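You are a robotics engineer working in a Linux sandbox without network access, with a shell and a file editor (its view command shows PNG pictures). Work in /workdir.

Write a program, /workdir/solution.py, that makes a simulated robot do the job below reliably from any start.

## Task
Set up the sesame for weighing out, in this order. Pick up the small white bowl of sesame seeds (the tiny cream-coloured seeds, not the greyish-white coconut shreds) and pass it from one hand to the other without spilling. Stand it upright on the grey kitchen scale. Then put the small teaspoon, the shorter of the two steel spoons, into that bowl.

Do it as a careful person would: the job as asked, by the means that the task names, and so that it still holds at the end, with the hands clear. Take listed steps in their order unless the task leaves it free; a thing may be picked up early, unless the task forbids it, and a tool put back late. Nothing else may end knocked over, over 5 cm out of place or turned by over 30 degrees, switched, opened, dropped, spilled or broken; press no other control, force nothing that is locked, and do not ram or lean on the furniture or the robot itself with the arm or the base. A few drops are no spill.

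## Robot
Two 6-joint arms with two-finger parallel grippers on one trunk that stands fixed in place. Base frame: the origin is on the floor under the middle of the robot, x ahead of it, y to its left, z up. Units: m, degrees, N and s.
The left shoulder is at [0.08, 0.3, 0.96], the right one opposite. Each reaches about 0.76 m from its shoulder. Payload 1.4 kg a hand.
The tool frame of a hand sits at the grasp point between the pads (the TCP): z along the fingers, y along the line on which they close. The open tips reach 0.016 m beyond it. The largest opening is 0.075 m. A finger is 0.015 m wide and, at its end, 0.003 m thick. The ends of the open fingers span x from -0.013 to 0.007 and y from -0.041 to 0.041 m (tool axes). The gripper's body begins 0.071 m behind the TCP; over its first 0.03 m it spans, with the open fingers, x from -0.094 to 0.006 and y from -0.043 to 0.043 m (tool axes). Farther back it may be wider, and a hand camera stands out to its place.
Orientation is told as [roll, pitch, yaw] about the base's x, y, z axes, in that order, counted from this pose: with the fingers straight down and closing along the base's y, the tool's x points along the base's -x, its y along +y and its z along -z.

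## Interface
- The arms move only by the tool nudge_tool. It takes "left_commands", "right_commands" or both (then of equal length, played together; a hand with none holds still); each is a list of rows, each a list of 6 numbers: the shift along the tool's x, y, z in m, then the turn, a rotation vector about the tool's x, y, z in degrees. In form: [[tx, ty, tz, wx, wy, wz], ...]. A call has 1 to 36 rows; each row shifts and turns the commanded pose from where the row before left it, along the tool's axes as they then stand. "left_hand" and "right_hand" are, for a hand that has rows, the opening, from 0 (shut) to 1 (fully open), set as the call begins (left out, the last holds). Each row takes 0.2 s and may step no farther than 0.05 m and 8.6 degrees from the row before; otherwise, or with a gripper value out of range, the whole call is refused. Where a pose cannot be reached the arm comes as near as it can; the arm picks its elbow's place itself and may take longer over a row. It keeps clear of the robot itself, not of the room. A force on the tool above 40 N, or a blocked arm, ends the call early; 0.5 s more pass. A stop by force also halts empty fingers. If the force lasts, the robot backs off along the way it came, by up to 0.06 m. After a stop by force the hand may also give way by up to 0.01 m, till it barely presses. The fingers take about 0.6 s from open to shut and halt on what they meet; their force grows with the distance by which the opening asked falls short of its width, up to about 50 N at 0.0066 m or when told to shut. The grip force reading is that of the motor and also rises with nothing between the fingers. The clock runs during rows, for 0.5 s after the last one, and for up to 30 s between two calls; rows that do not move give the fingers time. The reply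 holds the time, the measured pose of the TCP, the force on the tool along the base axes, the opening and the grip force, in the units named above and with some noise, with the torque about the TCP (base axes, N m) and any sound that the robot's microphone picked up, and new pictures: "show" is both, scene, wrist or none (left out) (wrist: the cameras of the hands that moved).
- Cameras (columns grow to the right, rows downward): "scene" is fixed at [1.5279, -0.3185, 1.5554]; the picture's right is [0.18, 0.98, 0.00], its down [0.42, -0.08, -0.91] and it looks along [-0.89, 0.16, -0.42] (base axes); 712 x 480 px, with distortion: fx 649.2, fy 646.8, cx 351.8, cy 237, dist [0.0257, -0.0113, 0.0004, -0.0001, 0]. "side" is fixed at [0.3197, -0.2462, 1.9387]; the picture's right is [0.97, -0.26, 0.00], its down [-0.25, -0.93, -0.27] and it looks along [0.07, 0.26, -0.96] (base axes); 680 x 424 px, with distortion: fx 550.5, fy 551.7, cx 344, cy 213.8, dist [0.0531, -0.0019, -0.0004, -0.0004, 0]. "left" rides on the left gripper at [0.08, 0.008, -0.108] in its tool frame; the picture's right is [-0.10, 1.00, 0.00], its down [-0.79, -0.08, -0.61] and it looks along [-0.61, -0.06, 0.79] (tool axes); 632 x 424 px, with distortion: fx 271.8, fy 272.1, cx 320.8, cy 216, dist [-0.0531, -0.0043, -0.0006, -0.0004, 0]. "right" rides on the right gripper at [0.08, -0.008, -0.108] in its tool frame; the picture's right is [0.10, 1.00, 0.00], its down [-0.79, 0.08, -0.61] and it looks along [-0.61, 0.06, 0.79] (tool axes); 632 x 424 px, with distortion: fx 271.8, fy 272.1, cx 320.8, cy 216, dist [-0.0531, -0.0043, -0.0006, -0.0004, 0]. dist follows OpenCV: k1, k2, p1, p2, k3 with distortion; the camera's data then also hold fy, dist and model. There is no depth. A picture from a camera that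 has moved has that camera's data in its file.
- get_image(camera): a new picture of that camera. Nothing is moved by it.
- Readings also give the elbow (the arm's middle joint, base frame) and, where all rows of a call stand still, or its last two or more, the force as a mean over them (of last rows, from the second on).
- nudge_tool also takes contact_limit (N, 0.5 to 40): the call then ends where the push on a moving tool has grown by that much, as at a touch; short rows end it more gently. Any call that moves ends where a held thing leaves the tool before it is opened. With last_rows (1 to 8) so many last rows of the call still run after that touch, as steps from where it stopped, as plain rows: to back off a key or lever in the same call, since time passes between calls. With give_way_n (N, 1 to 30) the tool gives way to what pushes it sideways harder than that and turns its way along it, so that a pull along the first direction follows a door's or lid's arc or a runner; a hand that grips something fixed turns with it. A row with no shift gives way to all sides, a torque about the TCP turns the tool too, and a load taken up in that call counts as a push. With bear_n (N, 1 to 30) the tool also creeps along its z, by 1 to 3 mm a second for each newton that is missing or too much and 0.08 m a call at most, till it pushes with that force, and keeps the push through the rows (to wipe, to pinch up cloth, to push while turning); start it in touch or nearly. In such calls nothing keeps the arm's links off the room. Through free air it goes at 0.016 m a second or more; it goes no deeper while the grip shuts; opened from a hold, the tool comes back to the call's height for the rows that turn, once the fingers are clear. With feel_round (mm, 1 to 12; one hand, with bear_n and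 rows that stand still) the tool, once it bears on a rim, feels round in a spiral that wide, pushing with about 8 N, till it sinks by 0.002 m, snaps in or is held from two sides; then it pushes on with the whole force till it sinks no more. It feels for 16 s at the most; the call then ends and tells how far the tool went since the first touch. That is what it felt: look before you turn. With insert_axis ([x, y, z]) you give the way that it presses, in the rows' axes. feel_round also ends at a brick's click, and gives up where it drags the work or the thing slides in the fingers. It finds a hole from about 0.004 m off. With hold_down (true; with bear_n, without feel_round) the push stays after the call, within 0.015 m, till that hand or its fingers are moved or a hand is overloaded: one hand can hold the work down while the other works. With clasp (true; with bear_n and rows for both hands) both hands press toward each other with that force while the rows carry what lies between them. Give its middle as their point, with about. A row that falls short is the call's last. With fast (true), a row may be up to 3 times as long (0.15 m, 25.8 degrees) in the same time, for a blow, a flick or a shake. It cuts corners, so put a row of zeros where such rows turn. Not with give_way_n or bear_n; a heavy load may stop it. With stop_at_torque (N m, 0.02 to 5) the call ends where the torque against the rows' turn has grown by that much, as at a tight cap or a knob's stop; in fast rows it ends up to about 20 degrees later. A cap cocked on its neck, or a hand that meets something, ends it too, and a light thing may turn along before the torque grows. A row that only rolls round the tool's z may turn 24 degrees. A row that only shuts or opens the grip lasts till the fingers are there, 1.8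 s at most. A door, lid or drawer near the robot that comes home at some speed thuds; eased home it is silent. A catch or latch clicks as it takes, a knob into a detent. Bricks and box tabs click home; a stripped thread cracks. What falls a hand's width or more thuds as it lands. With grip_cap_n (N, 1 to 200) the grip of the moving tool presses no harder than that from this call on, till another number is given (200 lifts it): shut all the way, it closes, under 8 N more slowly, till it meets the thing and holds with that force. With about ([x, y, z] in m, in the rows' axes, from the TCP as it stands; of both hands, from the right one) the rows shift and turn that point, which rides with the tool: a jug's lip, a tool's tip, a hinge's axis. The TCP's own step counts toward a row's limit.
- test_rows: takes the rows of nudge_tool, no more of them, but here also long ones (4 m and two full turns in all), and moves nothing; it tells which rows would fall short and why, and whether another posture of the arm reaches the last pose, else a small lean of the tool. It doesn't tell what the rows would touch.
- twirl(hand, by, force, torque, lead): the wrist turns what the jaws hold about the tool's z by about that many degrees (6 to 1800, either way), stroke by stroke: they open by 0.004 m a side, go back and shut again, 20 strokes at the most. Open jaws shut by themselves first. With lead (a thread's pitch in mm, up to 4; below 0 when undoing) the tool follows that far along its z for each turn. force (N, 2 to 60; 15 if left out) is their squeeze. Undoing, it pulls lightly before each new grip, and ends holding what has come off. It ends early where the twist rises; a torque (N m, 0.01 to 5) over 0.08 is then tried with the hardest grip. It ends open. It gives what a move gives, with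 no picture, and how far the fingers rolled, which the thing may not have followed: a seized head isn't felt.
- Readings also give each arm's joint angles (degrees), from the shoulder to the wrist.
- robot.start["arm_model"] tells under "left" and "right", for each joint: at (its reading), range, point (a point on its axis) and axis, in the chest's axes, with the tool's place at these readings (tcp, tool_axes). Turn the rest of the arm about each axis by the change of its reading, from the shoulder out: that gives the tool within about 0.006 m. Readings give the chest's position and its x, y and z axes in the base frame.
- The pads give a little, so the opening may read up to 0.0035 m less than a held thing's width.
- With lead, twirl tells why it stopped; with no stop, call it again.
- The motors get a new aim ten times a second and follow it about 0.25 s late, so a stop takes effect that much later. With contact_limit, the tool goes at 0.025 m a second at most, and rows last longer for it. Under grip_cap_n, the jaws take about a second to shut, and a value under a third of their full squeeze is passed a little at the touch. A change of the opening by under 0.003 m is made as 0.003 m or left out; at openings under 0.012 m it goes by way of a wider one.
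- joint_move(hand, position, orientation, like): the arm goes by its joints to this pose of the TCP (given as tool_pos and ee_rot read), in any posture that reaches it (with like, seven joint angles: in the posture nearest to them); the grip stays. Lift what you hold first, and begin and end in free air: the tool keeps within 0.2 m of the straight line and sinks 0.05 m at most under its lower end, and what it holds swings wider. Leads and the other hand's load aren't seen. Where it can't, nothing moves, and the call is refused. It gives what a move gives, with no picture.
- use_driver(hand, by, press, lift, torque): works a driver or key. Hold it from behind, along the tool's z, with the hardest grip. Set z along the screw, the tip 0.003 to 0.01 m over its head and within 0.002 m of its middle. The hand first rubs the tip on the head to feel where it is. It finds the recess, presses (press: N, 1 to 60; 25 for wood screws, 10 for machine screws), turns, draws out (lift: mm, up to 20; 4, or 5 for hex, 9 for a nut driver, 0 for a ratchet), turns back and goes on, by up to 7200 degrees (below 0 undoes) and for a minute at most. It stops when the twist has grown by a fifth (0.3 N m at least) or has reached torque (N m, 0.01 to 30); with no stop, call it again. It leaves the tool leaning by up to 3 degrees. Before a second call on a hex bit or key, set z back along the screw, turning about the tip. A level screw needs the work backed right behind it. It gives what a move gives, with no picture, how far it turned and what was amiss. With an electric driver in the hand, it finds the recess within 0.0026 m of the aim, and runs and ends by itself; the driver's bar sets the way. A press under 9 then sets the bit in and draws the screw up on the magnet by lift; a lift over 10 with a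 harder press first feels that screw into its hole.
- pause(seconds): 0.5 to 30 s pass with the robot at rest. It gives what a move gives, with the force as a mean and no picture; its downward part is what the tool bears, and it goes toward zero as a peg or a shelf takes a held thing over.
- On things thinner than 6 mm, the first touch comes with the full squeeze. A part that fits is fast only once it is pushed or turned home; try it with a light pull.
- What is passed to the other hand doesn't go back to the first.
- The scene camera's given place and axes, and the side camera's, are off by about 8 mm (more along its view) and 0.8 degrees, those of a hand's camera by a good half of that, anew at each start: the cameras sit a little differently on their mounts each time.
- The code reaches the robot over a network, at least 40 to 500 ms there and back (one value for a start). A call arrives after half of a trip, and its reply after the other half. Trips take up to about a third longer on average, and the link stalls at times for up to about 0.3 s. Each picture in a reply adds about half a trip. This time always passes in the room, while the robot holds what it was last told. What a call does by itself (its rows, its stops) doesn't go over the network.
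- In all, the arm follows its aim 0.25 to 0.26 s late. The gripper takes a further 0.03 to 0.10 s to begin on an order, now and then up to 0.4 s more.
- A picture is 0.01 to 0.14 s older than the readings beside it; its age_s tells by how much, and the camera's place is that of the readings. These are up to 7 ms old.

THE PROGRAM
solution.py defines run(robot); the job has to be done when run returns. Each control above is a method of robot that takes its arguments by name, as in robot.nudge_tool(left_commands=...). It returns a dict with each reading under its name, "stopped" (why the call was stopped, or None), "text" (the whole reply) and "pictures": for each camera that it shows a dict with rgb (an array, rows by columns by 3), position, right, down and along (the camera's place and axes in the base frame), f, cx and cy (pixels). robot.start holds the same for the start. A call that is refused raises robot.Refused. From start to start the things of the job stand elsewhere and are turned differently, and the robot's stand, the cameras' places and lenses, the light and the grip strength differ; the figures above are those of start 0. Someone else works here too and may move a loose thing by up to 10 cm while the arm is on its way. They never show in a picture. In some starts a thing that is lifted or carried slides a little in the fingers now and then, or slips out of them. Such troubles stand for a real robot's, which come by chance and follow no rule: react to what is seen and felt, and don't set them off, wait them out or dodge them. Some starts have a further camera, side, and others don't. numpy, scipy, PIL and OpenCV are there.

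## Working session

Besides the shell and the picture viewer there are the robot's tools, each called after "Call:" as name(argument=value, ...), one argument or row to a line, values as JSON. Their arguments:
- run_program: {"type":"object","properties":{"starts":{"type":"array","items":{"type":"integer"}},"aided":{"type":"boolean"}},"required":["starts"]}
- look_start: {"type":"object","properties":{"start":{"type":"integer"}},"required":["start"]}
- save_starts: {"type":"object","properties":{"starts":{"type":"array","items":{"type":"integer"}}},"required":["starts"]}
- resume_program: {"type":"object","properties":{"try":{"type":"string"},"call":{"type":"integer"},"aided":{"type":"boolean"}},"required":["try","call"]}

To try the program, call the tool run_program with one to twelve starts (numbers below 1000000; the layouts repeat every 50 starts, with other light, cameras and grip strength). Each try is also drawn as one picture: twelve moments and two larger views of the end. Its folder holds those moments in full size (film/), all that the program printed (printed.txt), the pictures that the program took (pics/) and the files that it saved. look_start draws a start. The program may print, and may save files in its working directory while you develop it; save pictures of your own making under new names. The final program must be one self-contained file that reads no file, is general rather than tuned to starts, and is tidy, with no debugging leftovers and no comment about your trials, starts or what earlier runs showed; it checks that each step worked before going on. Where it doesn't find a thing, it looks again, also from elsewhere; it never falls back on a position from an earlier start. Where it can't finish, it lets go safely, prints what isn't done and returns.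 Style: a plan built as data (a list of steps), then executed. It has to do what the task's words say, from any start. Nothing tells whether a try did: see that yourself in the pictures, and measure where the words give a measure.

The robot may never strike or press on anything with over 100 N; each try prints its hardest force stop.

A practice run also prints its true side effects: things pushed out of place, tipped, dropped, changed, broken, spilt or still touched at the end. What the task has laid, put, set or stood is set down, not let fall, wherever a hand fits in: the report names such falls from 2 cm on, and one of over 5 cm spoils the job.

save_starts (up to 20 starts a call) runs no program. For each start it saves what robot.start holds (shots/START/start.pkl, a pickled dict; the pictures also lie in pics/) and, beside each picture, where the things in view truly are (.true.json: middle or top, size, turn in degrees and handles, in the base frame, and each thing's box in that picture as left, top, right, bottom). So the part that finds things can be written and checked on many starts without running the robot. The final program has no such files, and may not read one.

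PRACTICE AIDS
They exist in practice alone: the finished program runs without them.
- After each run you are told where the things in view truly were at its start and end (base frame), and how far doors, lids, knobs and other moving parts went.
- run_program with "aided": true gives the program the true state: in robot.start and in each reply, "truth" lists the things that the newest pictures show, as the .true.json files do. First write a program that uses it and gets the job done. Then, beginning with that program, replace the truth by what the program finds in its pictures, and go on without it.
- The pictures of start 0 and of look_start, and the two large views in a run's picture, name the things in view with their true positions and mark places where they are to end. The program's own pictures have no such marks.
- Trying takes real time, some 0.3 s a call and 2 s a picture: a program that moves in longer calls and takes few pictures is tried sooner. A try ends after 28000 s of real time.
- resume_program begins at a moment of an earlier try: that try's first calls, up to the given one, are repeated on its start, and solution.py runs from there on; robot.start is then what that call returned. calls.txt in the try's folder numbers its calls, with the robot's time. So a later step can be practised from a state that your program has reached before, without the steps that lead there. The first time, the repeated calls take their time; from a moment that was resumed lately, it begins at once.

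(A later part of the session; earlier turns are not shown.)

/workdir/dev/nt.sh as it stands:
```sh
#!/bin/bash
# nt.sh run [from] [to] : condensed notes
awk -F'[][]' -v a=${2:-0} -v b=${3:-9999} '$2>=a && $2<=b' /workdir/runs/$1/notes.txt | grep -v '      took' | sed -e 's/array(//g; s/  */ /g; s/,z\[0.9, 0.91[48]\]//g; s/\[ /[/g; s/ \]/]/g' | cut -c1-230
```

```bash
cd /workdir && f(){ dev/nt.sh $1 $2 $3 | grep -v travel | sed 's/bowl=.*scale=\[[^]]*\],y[-0-9.]*,t0//; s/ F=\[[^]]*\]//' | cut -c1-150; }; f 016_start15 80 122; echo; f 016_start13 82 104; echo; f 016_start14 68 100 | grep -v 'glide\|settle'
```

```text
[80] glide r p=[0.4812 -0.1941 0.9533] q=[4 19 95 36 63 2] o=0.004 err=[-0.3 -0.2 -0.7] [-0.2 0.3 -0.1]
[80] note bowl ([0.469 , -0.144 , 0.9665]), -38)
[82] grip 0.028 r p=[0.481 -0.1933 0.9517] q=[4 19 96 35 63 2] o=0.028
[83] glide r p=[0.4843 -0.2028 0.9962] q=[3 18 86 46 62 1] o=0.028 err=[-1.2 0.7 0.6] [-0.3 0.1 0.1]
[85] look left True drift [-0. 1.1 -2.5] [0.4 0.1 -0.2]  teaspoon=[0.47, 0.083, 0.907],y78.0,t0
[85] see_bowl True 0.99 [0.4714 -0.1453 0.9665] tilt [0. 0.]
[85] ===== pick up the teaspoon t 211.8
[89] look left True drift [1.6 0.3 0.1] [0.1 -0.1 -0.1]  teaspoon=[0.419, 0.115, 0.907],y86.0,t13,z[0.897, 0.918]
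[89] note spoon ([0.4169, 0.1111, 0.9]), 89)
[89] see_spoon TROUBLE the teaspoon has moved
[89] RAISED Trouble('the teaspoon has moved') 
[91] ===== pick up the teaspoon t 227.4
[94] look left True drift [1. 0.3 -0.3] [0. -0.1 -0.1]  teaspoon=[0.419, 0.115, 0.907],y86.0,t13,z[0.897, 0.918]
[94] note spoon ([0.4161, 0.1148, 0.9]), 88)
[94] see_spoon 0.85
[95] glide l p=[0.4165 0.095 0.9372] q=[24 23 87 58 63 -64] o=0.0204 err=[-0.9 -0.9 -0.1] [-0.1 -0. -0.3]
[97] look left True drift [1.6 2.8 0.3] [0.2 -0.1 0.3]  teaspoon=[0.419, 0.115, 0.907],y86.0,t13,z[0.897, 0.918]
[98] glide l p=[0.4159 0.0943 0.9184] q=[25 24 90 54 63 -64] o=0.0204 err=[-0.3 -0.2 -1.3] [-0.3 -0.1 -0.3]
[98] settle l p=[0.4159 0.0943 0.9184] q=[25 24 90 54 63 -64] o=0.0204 err=[-0.3 -0.2 -1.3] [-0.3 -0.1 -0.3]
[99] grip 0.0 l p=[0.4162 0.0941 0.9183] q=[25 24 90 54 63 -64] o=0.0056
[101] RAISED Trouble('the left hand holds nothing') 
[103] ===== find the teaspoon t 248.0
[104] STOPPED stopped in row 1 (left hand): the held thing left the tool; the commanded pose is now the measured one
[104] RAISED Trouble('the left arm was stopped: stopped in row 1 (left hand): the held thing left the tool; the commanded pose is now the measured one
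[106] ===== find the teaspoon t 251.6
[110] look left True drift [0.1 0.4 -2.2] [0.3 -0.1 0.1]  teaspoon=[0.453, 0.071, 0.907],y-6.0,t5,z[0.899, 0.915]
[110] note spoon ([0.4528, 0.0691, 0.9]), -7)
[110] ===== pick up the teaspoon t 268.4
[114] look right True drift [2.2 -1.9 -2.9] [-0.6 0.1 -0.1]  teaspoon=[0.453, 0.071, 0.907],y-6.0,t5,z[0.899, 0.915]
[114] note spoon ([0.4438, 0.0704, 0.9]), 173)
[114] see_spoon TROUBLE the teaspoon has moved
[114] RAISED Trouble('the teaspoon has moved') 
[116] ===== pick up the teaspoon t 289.3
[120] look left True drift [0.8 1.1 -0.7] [0.1 -0. 0.]  teaspoon=[0.453, 0.071, 0.907],y-6.0,t5,z[0.899, 0.915]
[120] note spoon ([0.4521, 0.0691, 0.9]), -7)
[120] see_spoon TROUBLE the teaspoon has moved
[120] RAISED Trouble('the teaspoon has moved') 
[122] ===== pick up the teaspoon t 305.7

[85] look left True drift [1.2 0.4 0.2] [-0.3 -0.2 -0.1]  teaspoon=[0.421, 0.208, 0.907],y135.0,t0
[85] note spoon ([0.4135, 0.2243, 0.9]), 136)
[85] see_spoon 0.72
[86] glide l p=[0.4259 0.2096 0.9362] q=[10 9 106 40 74 -30] o=0.0205 err=[2.3 0.2 0.9] [-0.1 -0.5 -0.3]
[88] look left True drift [1.6 2.6 0.7] [-0.2 -0.1 0.3]  teaspoon=[0.421, 0.208, 0.907],y135.0,t0
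[89] glide l p=[0.4279 0.2091 0.9178] q=[11 10 109 35 74 -31] o=0.0205 err=[0.4 0.7 -0.7] [-0. -0.4 0.3]
[89] settle l p=[0.4279 0.2091 0.9178] q=[11 10 109 35 74 -31] o=0.0205 err=[0.4 0.7 -0.7] [-0. -0.4 0.3]
[90] grip 0.0 l p=[0.429 0.2088 0.9179] q=[11 10 109 35 74 -31] o=0.0064
[91] STOPPED stopped in row 7 (left hand): the held thing left the tool; the commanded pose is now the measured one
[91] RAISED Trouble('the left arm was stopped: stopped in row 7 (left hand): the held thing left the tool; the commanded pose is now the measured one'
[93] ===== find the teaspoon t 241.4
[97] look left True drift [-2.6 -1.6 -3.6] [0.5 -0.2 -0.5]  teaspoon=[0.425, 0.205, 0.907],y134.0,t18,z[0.896, 0.919]
[97] note spoon ([0.4185, 0.2222, 0.9]), 133)
[97] ===== pick up the teaspoon t 256.2
[100] look left True drift [1. 0.5 1.] [-0.3 -0.2 -0.1]  teaspoon=[0.425, 0.205, 0.907],y134.0,t18,z[0.896, 0.919]
[100] note spoon ([0.4165, 0.2215, 0.9]), 132)
[100] see_spoon 0.95
[101] glide l p=[0.4283 0.2069 0.9374] q=[10 10 105 40 72 -34] o=0.0199 err=[2.1 -0.8 -0.3] [0.1 0. -0.2]
[103] look left True drift [1.7 2.7 0.9] [-0.2 -0.1 0.2]  teaspoon=[0.425, 0.205, 0.907],y134.0,t18,z[0.896, 0.919]
[104] glide l p=[0.4297 0.2065 0.918] q=[11 11 108 37 73 -34] o=0.0199 err=[0.7 -0.4 -0.9] [-0.1 -0.3 -0.2]
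[104] settle l p=[0.4297 0.2065 0.918] q=[11 11 108 37 73 -34] o=0.0199 err=[0.7 -0.4 -0.9] [-0.1 -0.3 -0.2]

[68] ===== find the scale t 158.6
[72] look left True drift [-4.1 -3.7 -5.5] [1. -0.5 -0.3]  teaspoon=[0.375, 0.189, 0.907],y173.0,t0
[72] note scale ([0.379, -0.162, 0.918]), 177)
[72] ===== stand the bowl on the scale t 173.6
[77] look left True drift [-0.8 -1. -5.] [0.9 -0.1 -0.3]  teaspoon=[0.375, 0.189, 0.907],y173.0,t0
[78] see_bowl True 0.98 [0.379 -0.1617 0.9868] tilt [0.4 0.6]
[78] RAISED Trouble('the scale is not where it was') 
[80] ===== find the scale t 196.6
[84] look left True drift [-4.4 -3.6 -5.7] [1.1 -0.6 -0.4]  teaspoon=[0.375, 0.189, 0.907],y173.0,t0
[84] note scale ([0.379, -0.162, 0.918]), 177)
[84] ===== stand the bowl on the scale t 211.7
[89] look left True drift [-1.1 -1.1 -5.5] [1. -0.3 -0.2]  teaspoon=[0.375, 0.189, 0.907],y173.0,t0
[90] see_bowl True 0.98 [0.3779 -0.1628 0.9861] tilt [0.3 0.8]
[90] note scale ([0.379, -0.162, 0.918]), 0)
[93] note bowl ([0.379 , -0.162 , 0.9665]), -70)
[95] grip 0.028 r p=[0.3724 -0.2104 0.9494] q=[2 4 111 46 64 11] o=0.0275
[98] look left True drift [-1.3 -1.1 -5.5] [0.9 -0.2 -0.3]  teaspoon=[0.375, 0.189, 0.907],y173.0,t0
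[98] see_bowl True 1.0 [0.3798 -0.1619 0.9665] tilt [0. 0.]
[98] ===== pick up the teaspoon t 245.9
```

```bash
cd /workdir; ls; ls dev dev/src; wc -l dev/src/*.py; cat dev/src/60_job.py
```

```text
dev
pics
runs
shots
solution.py
start0
view
dev:
common.py
crops.py
dbg.py
dry.py
e1.py
e2.py
e3.py
ed.py
harness.py
held.py
inbowl.pkl
kin.py
lib.py
mk.sh
mk2.sh
mock.py
newfit.py
nt.sh
opens.py
pics.py
reg.py
replay.py
rex.py
rims.pkl
scene.py
src
sub.py
t1.py
t10.py
t11.py
t2.py
t20.py
t21.py
t22.py
t23.py
t24.py
t25.py
t26.py
t27.py
t28.py
t29.py
t3.py
t30.py
t31.py
t4.py
t5.py
t6.py
t7.py
t8.py
t9.py

dev/src:
00_head.py
10_arm.py
20_view.py
30_map.py
40_find.py
45_find2.py
50_plan.py
60_job.py
  135 dev/src/00_head.py
  224 dev/src/10_arm.py
  115 dev/src/20_view.py
  139 dev/src/30_map.py
  124 dev/src/40_find.py
  114 dev/src/45_find2.py
  123 dev/src/50_plan.py
  608 dev/src/60_job.py
 1582 total
# ---------------------------------------------------------------- the job

AZIMUTHS, LEANS = np.arange(0, 360, 15), np.arange(0, 46, 15)             # rim grasps to plan with
FINE_AZIMUTHS, FINE_LEANS = np.arange(0, 360, 5), np.arange(0, 61, 5)


class Job:
    """What is known of the scene, and the steps of the job."""

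    def __init__(self, robot):
        self.arms = [Arm(robot, name) for name in HANDS]
        self.map = CounterMap()
        self.lenses = {}
        self.other_bowls = []
        self.places = {"bowl": None, "scale": None, "spoon": None}   # where each was last seen
        self.known = set()                                          # those that are believed to be there
        self.bowl_hand = self.spoon_hand = None                     # the arms that hold them
        self.receiver = None                                        # the arm that the bowl was passed to
        self.mapped = self.spoon_in = self.checked = False

    @property
    def standing(self):
        """Whether the bowl, after its passing, stands on the scale."""
        if self.receiver is None or self.bowl_hand is not None or not {"bowl", "scale"} <= self.known:
            return False
        return scale_block(self.places["scale"]).outside(self.places["bowl"][:3, 3]) < -0.045

    def other(self, arm):
        return self.arms[arm is self.arms[0]]

    def note(self, thing, frame):
        if frame is not None:
            self.places[thing] = frame
            self.known.add(thing)

    def miss(self, *things):
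        self.known.difference_update(things)
        raise Trouble(f"the {things[0]} is not where it was")

    # ------------------------------------------------------------ keeping clear

    def blocks(self, ignore):
        shapes = {"bowl": bowl_block, "scale": scale_block, "spoon": spoon_block}
        ignore = {ignore, self.bowl_hand and "bowl", self.spoon_hand and "spoon"}
        blocks = [shapes[name](frame) for name, frame in self.places.items() if frame is not None and name not in ignore]
        return blocks + [bowl_block(rim) for rim in self.other_bowls] + [BACK_OF_COUNTER]

    def gap(self, arm, joints, opening, ignore=None, other=True):
        """The least gap between the arm and anything else. The fingers may touch the thing to ignore."""
        middles, radii = arm_balls(arm, joints, opening)
        gaps = np.min([block.distance(middles) for block in self.blocks(ignore)], axis=0) - radii
        aloft = slice(4, len(radii) - len(arm.cargo)) if ignore == "spoon" else slice(None)
        gaps[..., aloft] = np.minimum(gaps, middles[..., 2] - COUNTER - radii)[..., aloft]
        if other:
            mate = self.other(arm)
            gaps = np.minimum(gaps, ball_gaps(middles, radii, *arm_balls(mate, mate.joints, mate.opening, ignore != "bowl")))
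        return gaps.min(axis=-1)

    def way(self, arm, joints, width):
        """A path to a posture that keeps clear of everything; None if there is none."""
        ends = np.array([arm.joints, joints])
        lifts = [arm.raised(ends, 0.04), arm.raised(ends, 0.09)]
        vias = POSTURES[np.argsort(length(POSTURES[:, None] - ends).sum(axis=1))[:3000:10]]
        vias = vias[self.gap(arm, vias, width) > 0.06][:30]
        ways = [[]] + [way for start, end in lifts for way in ([start], [end], [start, end])]
        ways += [[lifts[0][0], via, lifts[0][1]] for via in [*vias, PARK]]
        paths = [np.vstack([np.linspace(a, b, 20) for a, b in zip([ends[0], *way], [*way, joints])]) for way in ways]
        gaps = np.array([self.gap(arm, path, width).min() for path in paths])
        wanted = min(0.025, self.gap(arm, ends, width).min() - 0.003)
        return paths[np.argmax(gaps >= min(wanted, gaps.max()))] if gaps.max() >= min(wanted, 0.01) else None

    def travel(self, arm, joints, opening=None):
        path = self.way(arm, joints, max(arm.opening, opening or 0))
        if path is None:
            raise Trouble(f"the {arm.name} arm finds no free way")
        if np.abs(joints - arm.joints).max() > 0.3:
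            arm.drift = np.zeros(6)
        arm.play(path, 0.2 if arm.held is None else 0.12, opening)

    def park(self, *arms):
        """Take these arms back to their sides, first the one that is less hemmed in."""
        arms = [arm for arm in arms if np.abs(arm.joints - PARK).max() > 0.1]
        for arm in sorted(arms, key=lambda arm: self.way(arm, PARK, arm.opening) is None):
            self.travel(arm, PARK)

    # ------------------------------------------------------------ looking

    def look(self, arm):
        """A picture located on the map; it also tells where the hand really is."""
        view, mate = arm.snap(), self.other(arm)
        view.hide(*arm_balls(mate, mate.joints, mate.opening, cargo=False))
        if self.map.locate(view):
            arm.drift = difference(view.pose @ inverse(arm.eye), arm.chain.forward(arm.joints))
        return view

    def watch(self, arms, middle, radius, used=()):
        """Take a free hand to a good view of a disc, away from the views used before, and look."""
        x, y = combos(*[np.linspace(-radius, radius, 7)] * 2)
        points = middle + np.column_stack([x, y, 0 * x])[np.hypot(x, y) < 1.1 * radius]
        options = []
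        for arm in arms:
            lens, mate = self.lenses[arm], self.other(arm)
            cameras = arm.chain.forward(POSTURES) @ arm.eye
            seen = lens.shows(lens.project(points, cameras))
            scores = seen.mean(axis=1) - 150 * lens.detail(points, cameras).mean(axis=1)
            scores -= 0.03 * np.abs(POSTURES - arm.joints).max(axis=1) + (cameras[:, 2, 3] < COUNTER + 0.2)
            for view in used:
                scores -= 0.5 * (length(cameras[:, :3, 3] - view.pose[:3, 3]) < 0.1)
            top = best_of(scores, 1500)
            gaps = self.gap(arm, POSTURES[top], MAX_OPENING)
            scores[top] += 2 * np.minimum(gaps, 0.08)
            top = top[gaps > 0.035][:300]
            sights = points[:, None] + (cameras[top, None, None, :3, 3] - points[:, None]) * np.linspace(0, 1, 8)[:, None]
            hidden = (ball_gaps(sights, 0, *arm_balls(mate, mate.joints, mate.opening, cargo=False)) < 0).any(axis=-1)
            options += [(score, arm, POSTURES[index])
                        for index, score in zip(top, scores[top] - (hidden & seen[top]).mean(axis=1))]
        for _, arm, joints in sorted(options, key=lambda option: -option[0])[:150:6]:
            if self.way(arm, joints, MAX_OPENING) is not None:
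                self.travel(arm, joints, MAX_OPENING)
                return self.look(arm)
        raise Trouble("there is no free place to look from")

    def search(self, thing, finder):
        """Look for a thing from more and more places, first round where it was last seen."""
        free = [arm for arm in self.arms if arm.held is None]
        middles = [np.array([0.52, y, COUNTER]) for y in (0.0, 0.25, -0.25)]
        if self.places[thing] is not None:
            middles = [self.places[thing][:3, 3]] * 3 + middles
        views = []
        for middle in middles:
            self.park(*free)
            views.append(self.watch(free, middle, 0.16, views))
            self.note(thing, finder(views))
            if thing in self.known:
                return
        raise Trouble(f"the {thing} is not to be seen")

    def sesame_in(self, views):
        """The rim of the sesame bowl, on the counter or on the scale; None if it isn't seen."""
        middles = find_bowls(views, RIM_ON_COUNTER)
        if self.places["scale"] is not None:
            top = scale_block(self.places["scale"])
            middles = [middle for middle in middles if top.outside(middle) > 0]
            middles += [middle for middle in find_bowls(views, RIM_ON_SCALE) if top.outside(middle) < 0]
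        shares = [creaminess(views, middle) for middle in middles]
        if max(shares, default=0) < 0.55:
            return None
        sesame = middles.pop(int(np.argmax(shares)))
        if not self.mapped:
            self.other_bowls = [level(middle, 0.0) for middle in middles]
        return level(sesame, 0.0)

    def see_bowl(self, view):
        """Refine the bowl's pose, standing or held, from a view."""
        holder = self.bowl_hand
        if holder is None:
            rim, share = fit_rim(view, self.places["bowl"], PLAY_STANDING)
            rim[2, 3] = self.places["bowl"][2, 3]
        else:
            self.check_hold(holder)
            guess = holder.pose @ holder.held
            rim, share = fit_rim(view, guess, play_in_hand(holder.pose, guess))
        if share < 0.7:
            return False
        self.places["bowl"] = rim
        if holder is not None:
            holder.held = inverse(holder.pose) @ rim
        return True

    def see_scale(self, view):
        scale = find_scale([view])
        if scale is None:
            self.miss("scale")
        self.note("scale", scale)

    def see_spoon(self, view):
        """Refine the teaspoon's pose from a close view; it must lie where it was."""
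        spoon, score = refit_spoon(view, self.places["spoon"])
        found = find_spoon([view])
        if found is not None and length(difference(found, spoon) * [1, 1, 1, 0, 0, 0.05]) > 0.008:
            self.note("spoon", found)
            raise Trouble("the teaspoon has moved")
        if score < SPOON_STILL:
            self.miss("spoon")
        self.note("spoon", spoon)
        return spoon

    def check_hold(self, arm):
        if not arm.still_gripping():
            raise Trouble(f"the {arm.name} hand holds nothing")

    # ------------------------------------------------------------ steps: the scene

    def survey(self):
        views = []
        for arm in self.arms:
            arm.rise(max(0.0, COUNTER + 0.115 - arm.pose[2, 3]), MAX_OPENING)
            arm.play(PARK)
        for arm in self.arms:
            own = []
            for joints in SURVEY:
                arm.play(joints)
                own.append(arm.snap())
            arm.play(PARK)
            find_fingers(arm, own)
            self.lenses[arm] = own[0]
            views += own
        views = self.map.build(views)
        self.note("scale", find_scale(views))
        self.note("bowl", self.sesame_in(views))
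        self.note("spoon", find_spoon(views))
        self.mapped = True

    def seek_bowl(self):
        self.search("bowl", self.sesame_in)

    def seek_scale(self):
        self.search("scale", find_scale)

    def seek_spoon(self):
        self.search("spoon", lambda views: find_spoon(views[-1:]))

    # ------------------------------------------------------------ steps: the bowl

    def rate_pinches(self, arm, rim, azimuths, leans):
        """Rim grasps, how good each is, and the joints at them and above them."""
        azimuth, lean, flip = combos(np.radians(azimuths), np.radians(leans), [-1, 1])
        grasps = rim_grasps(azimuth, lean, flip)
        joints, room = arm.reach(rim @ grasps)
        above, room_above = arm.solve(rim @ off_rim(grasps), joints)
        scores = comfort(np.minimum(room, room_above), self.gap(arm, joints, PINCH_OPENING, "bowl", other=False))
        return grasps, scores - 0.2 * np.abs(lean - 0.2), joints, above

    def pinch_bowl(self, arm, grasp):
        """From above the grasp, go down astride the wall and shut the fingers."""
        rim = self.places["bowl"]
        arm.glide(rim @ off_rim(grasp, 0.035), rim @ grasp, speed=0.05)
        arm.settle(rim @ grasp, 0.002)
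        arm.grip(0.0)
        arm.held, arm.cargo = inverse(grasp), BOWL_BALLS
        if not arm.gripping:
            self.leave_bowl(arm)
            return False
        arm.load = placed(arm.held, -0.025 * UP[None])[0]
        return True

    def leave_bowl(self, arm):
        """Open, and draw out slowly and steeply, so that no seeds are carried over the rim."""
        grasp = inverse(arm.held)
        arm.forget_thing()
        arm.play(arm.joints, opening=PINCH_OPENING)
        arm.grip(PINCH_OPENING)
        arm.glide(arm.pose @ inverse(grasp) @ off_rim(grasp, 0.046, 11.0), speed=0.03)

    def over_scale(self):
        return level(self.places["scale"][:3, 3] + BOWL_HEIGHT * UP, 0.0)

    def pick_bowl(self):
        """Lift the bowl with the hand that suits; if the other could not place it, first bring it nearer."""
        self.set_spoon_aside()
        options = []
        for arm in self.arms if self.receiver is None else [self.receiver]:
            grasps, scores, _, above = self.rate_pinches(arm, self.places["bowl"], FINE_AZIMUTHS, FINE_LEANS)
            placer = self.receiver or self.other(arm)
            placing = max(-1, self.rate_pinches(placer, self.over_scale(), AZIMUTHS, LEANS)[1].max())
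            options += [(scores[i] + placing, placing > 0.1, arm, grasps[i], above[i]) for i in best_of(scores, 1)]
        if not options:
            self.receiver = None
            raise Trouble("the bowl is out of reach")
        _, suits, arm, grasp, above = max(options, key=lambda option: option[0])
        self.park(self.other(arm))
        self.travel(arm, above, PINCH_OPENING)
        for _ in range(2):
            if not self.see_bowl(self.look(arm)):
                self.miss("bowl")
            hover = self.places["bowl"] @ off_rim(grasp)
            if length(hover[:3, 3] - arm.pose[:3, 3]) < 0.008:
                break
            arm.glide(hover)
        if not self.pinch_bowl(arm, grasp):
            self.miss("bowl")
        self.bowl_hand = arm
        rim = self.places["bowl"]
        lift = (RIM_CARRIED - rim[2, 3]) / np.cos(np.radians(WALL_LEAN))
        self.carry(arm, (rim @ off_rim(grasp, lift) @ arm.held)[:2, 3], yaw_of(rim), speed=0.05)
        self.check_hold(arm)
        if not suits and self.receiver is None:
            self.set_bowl_aside()

    def carry(self, arm, spot, yaw, speed=0.08, height=RIM_CARRIED):
        goal = level([*spot, height], yaw) @ inverse(arm.held)
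        arm.glide(goal, speed=speed)
        arm.settle(goal, 0.003)

    def rate_carries(self, arm, spot):
        """Turns of the held bowl over a spot, how good each is, and the joints."""
        now = yaw_of(arm.pose @ arm.held)
        turns = np.radians(np.arange(-150, 151, 10))
< truncated lines 378-379 >
...  scores = comfort(room - 0.04, self.gap(arm, joints, 0.004, other=False))
        return now + turns, scores - 0.03 * np.abs(turns), joints

    def can_carry(self, arm, spot, yaw):
        path = arm.line(level([*spot, RIM_CARRIED], yaw) @ inverse(arm.held))
        if path is None:
            return False
        gaps = self.gap(arm, path, 0.004)
        return gaps.min() > min(0.005, gaps[0] - 0.004)

    def plan_passing(self):
        """A spot and turn for the bowl, and the taker's grasp in its frame, with the hands well apart."""
        giver, taker = self.bowl_hand, self.other(self.bowl_hand)
        placing = self.rate_pinches(taker, self.over_scale(), AZIMUTHS, LEANS)[1].reshape(len(AZIMUTHS), -1).max(axis=0)
        options = []
        for spot in np.column_stack(combos([0.48, 0.53], [-0.12, -0.06, 0.0, 0.06, 0.12])):
            rim = level([*spot, RIM_CARRIED], 0.0)
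            yaws, give_scores, give_joints = self.rate_carries(giver, spot)
            grasps, take_scores, take_joints, above = self.rate_pinches(taker, rim, AZIMUTHS, LEANS)
            take_scores += 0.5 * np.tile(placing, len(AZIMUTHS))
            gives, takes = best_of(give_scores, 16), best_of(take_scores, 60)
            middles, radii = arm_balls(giver, give_joints[gives, None], PINCH_OPENING, cargo=False)
            apart = np.minimum(*(ball_gaps(middles, radii, *arm_balls(taker, joints[takes], PINCH_OPENING)).min(axis=-1)
                                 for joints in (take_joints, above)))
            flat = min(abs(block.outside(rim[:3, 3])) for block in self.blocks("bowl"))
            scores = give_scores[gives, None] + take_scores[takes] + 2 * min(flat, 0.05)
            scores += np.where(apart > 0.012, 8 * np.minimum(apart, 0.05), -np.inf)
            for index in best_of(scores.ravel(), 4):
                give, take = gives[index // len(takes)], takes[index % len(takes)]
                grasp = level(np.zeros(3), -yaws[give]) @ grasps[take]
                options.append((scores.flat[index], spot, yaws[give], grasp, above[take]))
        for _, spot, yaw, grasp, above in sorted(options, key=lambda option: -option[0]):
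            if self.can_carry(giver, spot, yaw):
                return spot, yaw, grasp, above
        raise Trouble("there is no place to pass the bowl")

    def pass_bowl(self):
        giver, taker = self.bowl_hand, self.other(self.bowl_hand)
        self.park(taker)
        spot, yaw, grasp, above = self.plan_passing()
        self.carry(giver, spot, yaw)
        self.travel(taker, above, PINCH_OPENING)
        for _ in range(4):
            if not self.see_bowl(self.look(taker)):
                self.see_bowl(self.watch([taker], (giver.pose @ giver.held)[:3, 3], 0.07))
                raise Trouble("the held bowl cannot be made out")
            rim = self.places["bowl"]
            if tilt_of(rim) > 4 or abs(rim[2, 3] - RIM_CARRIED) > 0.008:
                self.carry(giver, spot, yaw)
            elif length((rim @ off_rim(grasp))[:3, 3] - taker.pose[:3, 3]) > 0.008:
                taker.glide(rim @ off_rim(grasp))
            else:
                break
        else:
            raise Trouble("the bowl does not keep still")
        if not self.pinch_bowl(taker, grasp):
            raise Trouble("the second hand missed the bowl")
        taker.play(taker.joints)
        self.bowl_hand = self.receiver = taker
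        self.leave_bowl(giver)
        if not taker.still_gripping():
            self.receiver = None
            raise Trouble("the bowl slipped as it was passed")

    def stand_bowl(self):
        watcher = self.other(self.bowl_hand)
        for _ in range(4):
            self.park(watcher)
            middle = self.places["scale"][:3, 3]
            place = self.carry_to_best([middle, *(middle + 0.025 * heading(np.arange(8) * np.pi / 4))])
            if place is None:
                self.receiver = None
                self.set_bowl_aside()
                raise Trouble("the scale is out of this hand's reach")
            view = self.watch([watcher], middle + 0.02 * UP, 0.13)
            self.see_bowl(view)
            self.see_scale(view)
            if length(self.places["scale"][:3, 3] - middle) < 0.015:
                break
        else:
            raise Trouble("the scale does not stay put")
        self.put_bowl_down(*place, RIM_ON_SCALE)
        if not self.see_bowl(self.look(watcher)) or not self.standing:
            self.miss("bowl", "scale")

    def carry_to_best(self, spots):
        """Carry the bowl, turned as suits the arm, to the first of the spots that it can get to, if any."""
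        arm = self.bowl_hand
        for spot in np.array(spots)[:, :2]:
            yaws, scores, _ = self.rate_carries(arm, spot)
            for yaw in yaws[best_of(scores, 12)]:
                if self.can_carry(arm, spot, yaw):
                    self.carry(arm, spot, yaw)
                    return spot, yaw
        return None

    def put_bowl_down(self, spot, yaw, height):
        """Lower the bowl, let what is under it take its weight, and let go."""
        arm = self.bowl_hand
        self.carry(arm, spot, yaw, 0.04, height + 0.008)
        goal = level([*spot, height - 0.001], yaw) @ inverse(arm.held)
        arm.glide(goal, speed=0.03)
        arm.load = None
        arm.glide(goal, speed=0.02)
        self.bowl_hand = None
        self.note("bowl", level([*spot, height], yaw))
        self.leave_bowl(arm)

    def free_spots(self, thing, room):
        """Places on the bare counter, those that both hands reach best first."""
        spots = np.column_stack(combos(np.arange(0.49, 0.62, 0.02), np.arange(-0.3, 0.31, 0.02), [COUNTER]))
        spots = spots[np.min([block.outside(spots) for block in self.blocks(thing)], axis=0) > room]
        return spots[np.argsort(length(spots[:, :2] - [0.4, 0]))]

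    def set_bowl_aside(self):
        if self.bowl_hand is not None:
            self.park(self.other(self.bowl_hand))
            place = self.carry_to_best(self.free_spots("bowl", BOWL_RADIUS + 0.01)[:60:3])
            if place is None:
                raise Trouble("there is no free place for the bowl")
            self.put_bowl_down(*place, RIM_ON_COUNTER)

    # ------------------------------------------------------------ steps: the teaspoon

    def rate_goals(self, arm, goals, ignore, opening=PINCH_OPENING):
        """How good it is to come down to each of these tool poses, and the joints above them."""
        joints, room = arm.reach(goals.reshape(-1, 4, 4))
        above, room_above = arm.solve(shifted(goals.reshape(-1, 4, 4), HOVER * UP), joints)
        scores = comfort(np.minimum(room, room_above), self.gap(arm, joints, opening, ignore, other=False))
        return scores.reshape(goals.shape[:-2]), above.reshape(goals.shape[:-2] + (6,))

    def rate_rests(self, arm, grasps):
        """For each grasp on the spoon and each way to lay it in the bowl: how good, and the joints above."""
        yaw, roll = combos(np.radians(np.arange(0, 360, 20)), np.radians([-45, -30, -15, 0, 15, 30, 45]))
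        rests = spoon_rests(yaw, roll)
        scores, above = self.rate_goals(arm, self.places["bowl"] @ rests @ grasps[:, None], "bowl")
        return rests, scores - 0.35 * np.abs(roll), above

    def pick_spoon(self):
        """Take the teaspoon by its handle, if possible with a hand that also reaches the bowl."""
        spoon = self.places["spoon"]
        pitch, roll, flip = combos(np.radians(np.arange(-40, 41, 10)), np.radians([-24, -12, 0, 12, 24]), [-1, 1])
        grasps = spoon_grasps(pitch, roll, flip)
        hovers = shifted(grasps, HOVER * UP + np.outer(flip < 0, [0.04, 0, 0]))
        options = []
        for arm in self.arms:
            joints, room = arm.reach(spoon @ grasps)
            above, room_above = arm.solve(spoon @ hovers, joints)
            room = np.min([room, room_above, arm.solve(spoon @ shifted(grasps, 0.025 * UP), joints)[1]], axis=0)
            scores = comfort(room, self.gap(arm, joints, SPOON_OPENING, "spoon", other=False))
            scores -= 0.15 * np.abs(pitch - 0.2 * flip) + 38 * np.abs(roll) ** 3
            good = best_of(scores, 40)
            if len(good):
                scores[good] += np.maximum(self.rate_rests(arm, grasps[good])[1].max(axis=1), -2)
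                options += [(scores[i], arm, grasps[i], above[i]) for i in good[best_of(scores[good], 1)]]
        if not options:
            raise Trouble("the teaspoon is out of reach")
        _, arm, grasp, above = max(options, key=lambda option: option[0])
        self.park(self.other(arm))
        self.travel(arm, above, MAX_OPENING)
        spoon = self.see_spoon(self.look(arm))
        arm.glide(shifted(spoon @ grasp, 0.02 * UP), opening=SPOON_OPENING)
        self.look(arm)
        arm.glide(shifted(spoon @ grasp, 0.012 * UP), spoon @ grasp, speed=0.04)
        arm.settle(spoon @ grasp)
        arm.grip(0.0)
        if not arm.gripping:
            self.miss("spoon")
        arm.held, arm.cargo, self.spoon_hand = inverse(grasp), SPOON_BALLS, arm
        arm.rise(HOVER)
        self.check_hold(arm)

    def lay_spoon(self):
        arm = self.spoon_hand
        watcher, grasp = self.other(arm), inverse(arm.held)
        self.park(watcher)
        rests, (scores,), (above,) = self.rate_rests(arm, grasp[None])
        choice = best_of(scores - 0.03 * np.abs(above - arm.joints).max(axis=1), 1)
        if not len(choice):
            self.set_spoon_aside()
            raise Trouble("the bowl is out of this hand's reach")
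        self.travel(arm, above[choice[0]])
        self.look(arm)
        if not self.see_bowl(self.watch([watcher], self.places["bowl"][:3, 3], 0.08)):
            self.miss("bowl", "scale")
        rest = self.places["bowl"] @ rests[choice[0]]
        self.put_spoon_down(rest)
        self.spoon_in = True
        self.note("spoon", level(placed(rest, np.array([[-0.025, 0, 0.005]]))[0], yaw_of(rest)))

    def put_spoon_down(self, rest):
        arm = self.spoon_hand
        goal = rest @ inverse(arm.held)
        arm.glide(shifted(goal, 0.04 * UP), shifted(goal, 0.008 * UP), speed=0.05)
        arm.settle(shifted(goal, 0.006 * UP), 0.002)
        arm.glide(goal, speed=0.02)
        self.check_hold(arm)
        arm.forget_thing()
        self.spoon_hand = None
        self.note("spoon", rest)
        arm.grip(0.022)
        arm.rise(0.06)

    def set_spoon_aside(self):
        """Lay the held teaspoon on the counter, where both hands reach it."""
        arm = self.spoon_hand
        if arm is None:
            return
        self.park(self.other(arm))
        spots = self.free_spots("spoon", 0.03)[:120:2]
        index, yaw = combos(np.arange(len(spots)), np.radians(np.arange(0, 360, 30)))
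        rests = level(spots[index] + 0.002 * UP, yaw)
        goals = rests @ inverse(arm.held)
        scores, above = self.rate_goals(arm, goals, "spoon")
        scores += np.maximum(self.rate_goals(self.other(arm), goals, "spoon")[0], -1)
        if not np.isfinite(scores).any():
            raise Trouble("there is no free place for the teaspoon")
        self.travel(arm, above[scores.argmax()])
        self.look(arm)
        self.put_spoon_down(rests[scores.argmax()])

    def finish(self):
        """With the hands away, see that the bowl is on the scale and the teaspoon in the bowl."""
        views = []
        for _ in range(3):
            self.park(*self.arms)
            view = self.watch(self.arms, self.places["bowl"][:3, 3], 0.13, views)
            views.append(view)
            self.see_scale(view)
            if not self.see_bowl(view) or not self.standing:
                self.miss("bowl", "scale")
            if spoon_in_bowl(view, self.places["bowl"]) > SPOON_IN_BOWL:
                self.park(view.arm)
                self.checked = True
                return
        self.spoon_in = False
        self.miss("spoon")

    # ------------------------------------------------------------ when something goes wrong

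    def recover(self):
        """Take note of what has slipped away, and bring the empty hands up into free air."""
        for arm in self.arms:
            if not arm.still_gripping() or arm not in (self.bowl_hand, self.spoon_hand):
                self.lose_thing(arm)
        for arm in self.arms:
            if arm.held is None and self.mapped and self.gap(arm, arm.joints, arm.opening) < 0.02:
                arm.grip(max(arm.opening, 0.022))
                arm.rise(HOVER)

    def lose_thing(self, arm):
        if arm is self.bowl_hand:
            last = arm.pose @ arm.held
            self.places["bowl"], self.bowl_hand = level([*last[:2, 3], RIM_ON_COUNTER], 0.0), None
            self.known.discard("bowl")
        if arm is self.spoon_hand:
            last = arm.pose @ arm.held
            self.places["spoon"], self.spoon_hand = level([*last[:2, 3], COUNTER], yaw_of(last)), None
            self.known.discard("spoon")
        arm.forget_thing()

    def clear_hands(self):
        self.park(*self.arms)


@dataclass
class Step:
    words: str
    act: callable
    done: callable


PLAN = [
    Step("map the counter", Job.survey, lambda job: job.mapped),
    Step("find the scale", Job.seek_scale, lambda job: "scale" in job.known),
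    Step("find the sesame bowl", Job.seek_bowl, lambda job: "bowl" in job.known),
    Step("pick up the bowl", Job.pick_bowl, lambda job: job.bowl_hand is not None or job.standing),
    Step("pass the bowl to the other hand", Job.pass_bowl, lambda job: job.receiver is not None),
    Step("stand the bowl on the scale", Job.stand_bowl, lambda job: job.standing),
    Step("find the teaspoon", Job.seek_spoon, lambda job: "spoon" in job.known),
    Step("pick up the teaspoon", Job.pick_spoon, lambda job: job.spoon_hand is not None or job.spoon_in),
    Step("put the teaspoon into the bowl", Job.lay_spoon, lambda job: job.spoon_in),
    Step("check the result and clear the hands", Job.finish, lambda job: job.checked),
]
GIVING_UP = [Job.set_bowl_aside, Job.set_spoon_aside, Job.clear_hands]
MOST_TROUBLES = 10


def run(robot):
    """Always do the first step of the plan that is not done, so that a mishap leads back to the right step."""
    job, troubles, faults = Job(robot), 0, (Trouble, robot.Refused, ValueError)
    for _ in range(4 * len(PLAN)):
        step = next((step for step in PLAN if not step.done(job)), None)
        if step is None:
            print("Done: the sesame bowl stands on the scale with the teaspoon in it.")
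            return
        try:
            step.act(job)
        except faults as trouble:
            print(f"Could not {step.words}: {trouble}.")
            troubles += 1
            with suppress(*faults):
                job.recover()
            if troubles > MOST_TROUBLES:
                break
    for act in GIVING_UP:
        with suppress(*faults):
            act(job)
    print("Not done: " + "; ".join(step.words for step in PLAN if not step.done(job)) + ".")
```

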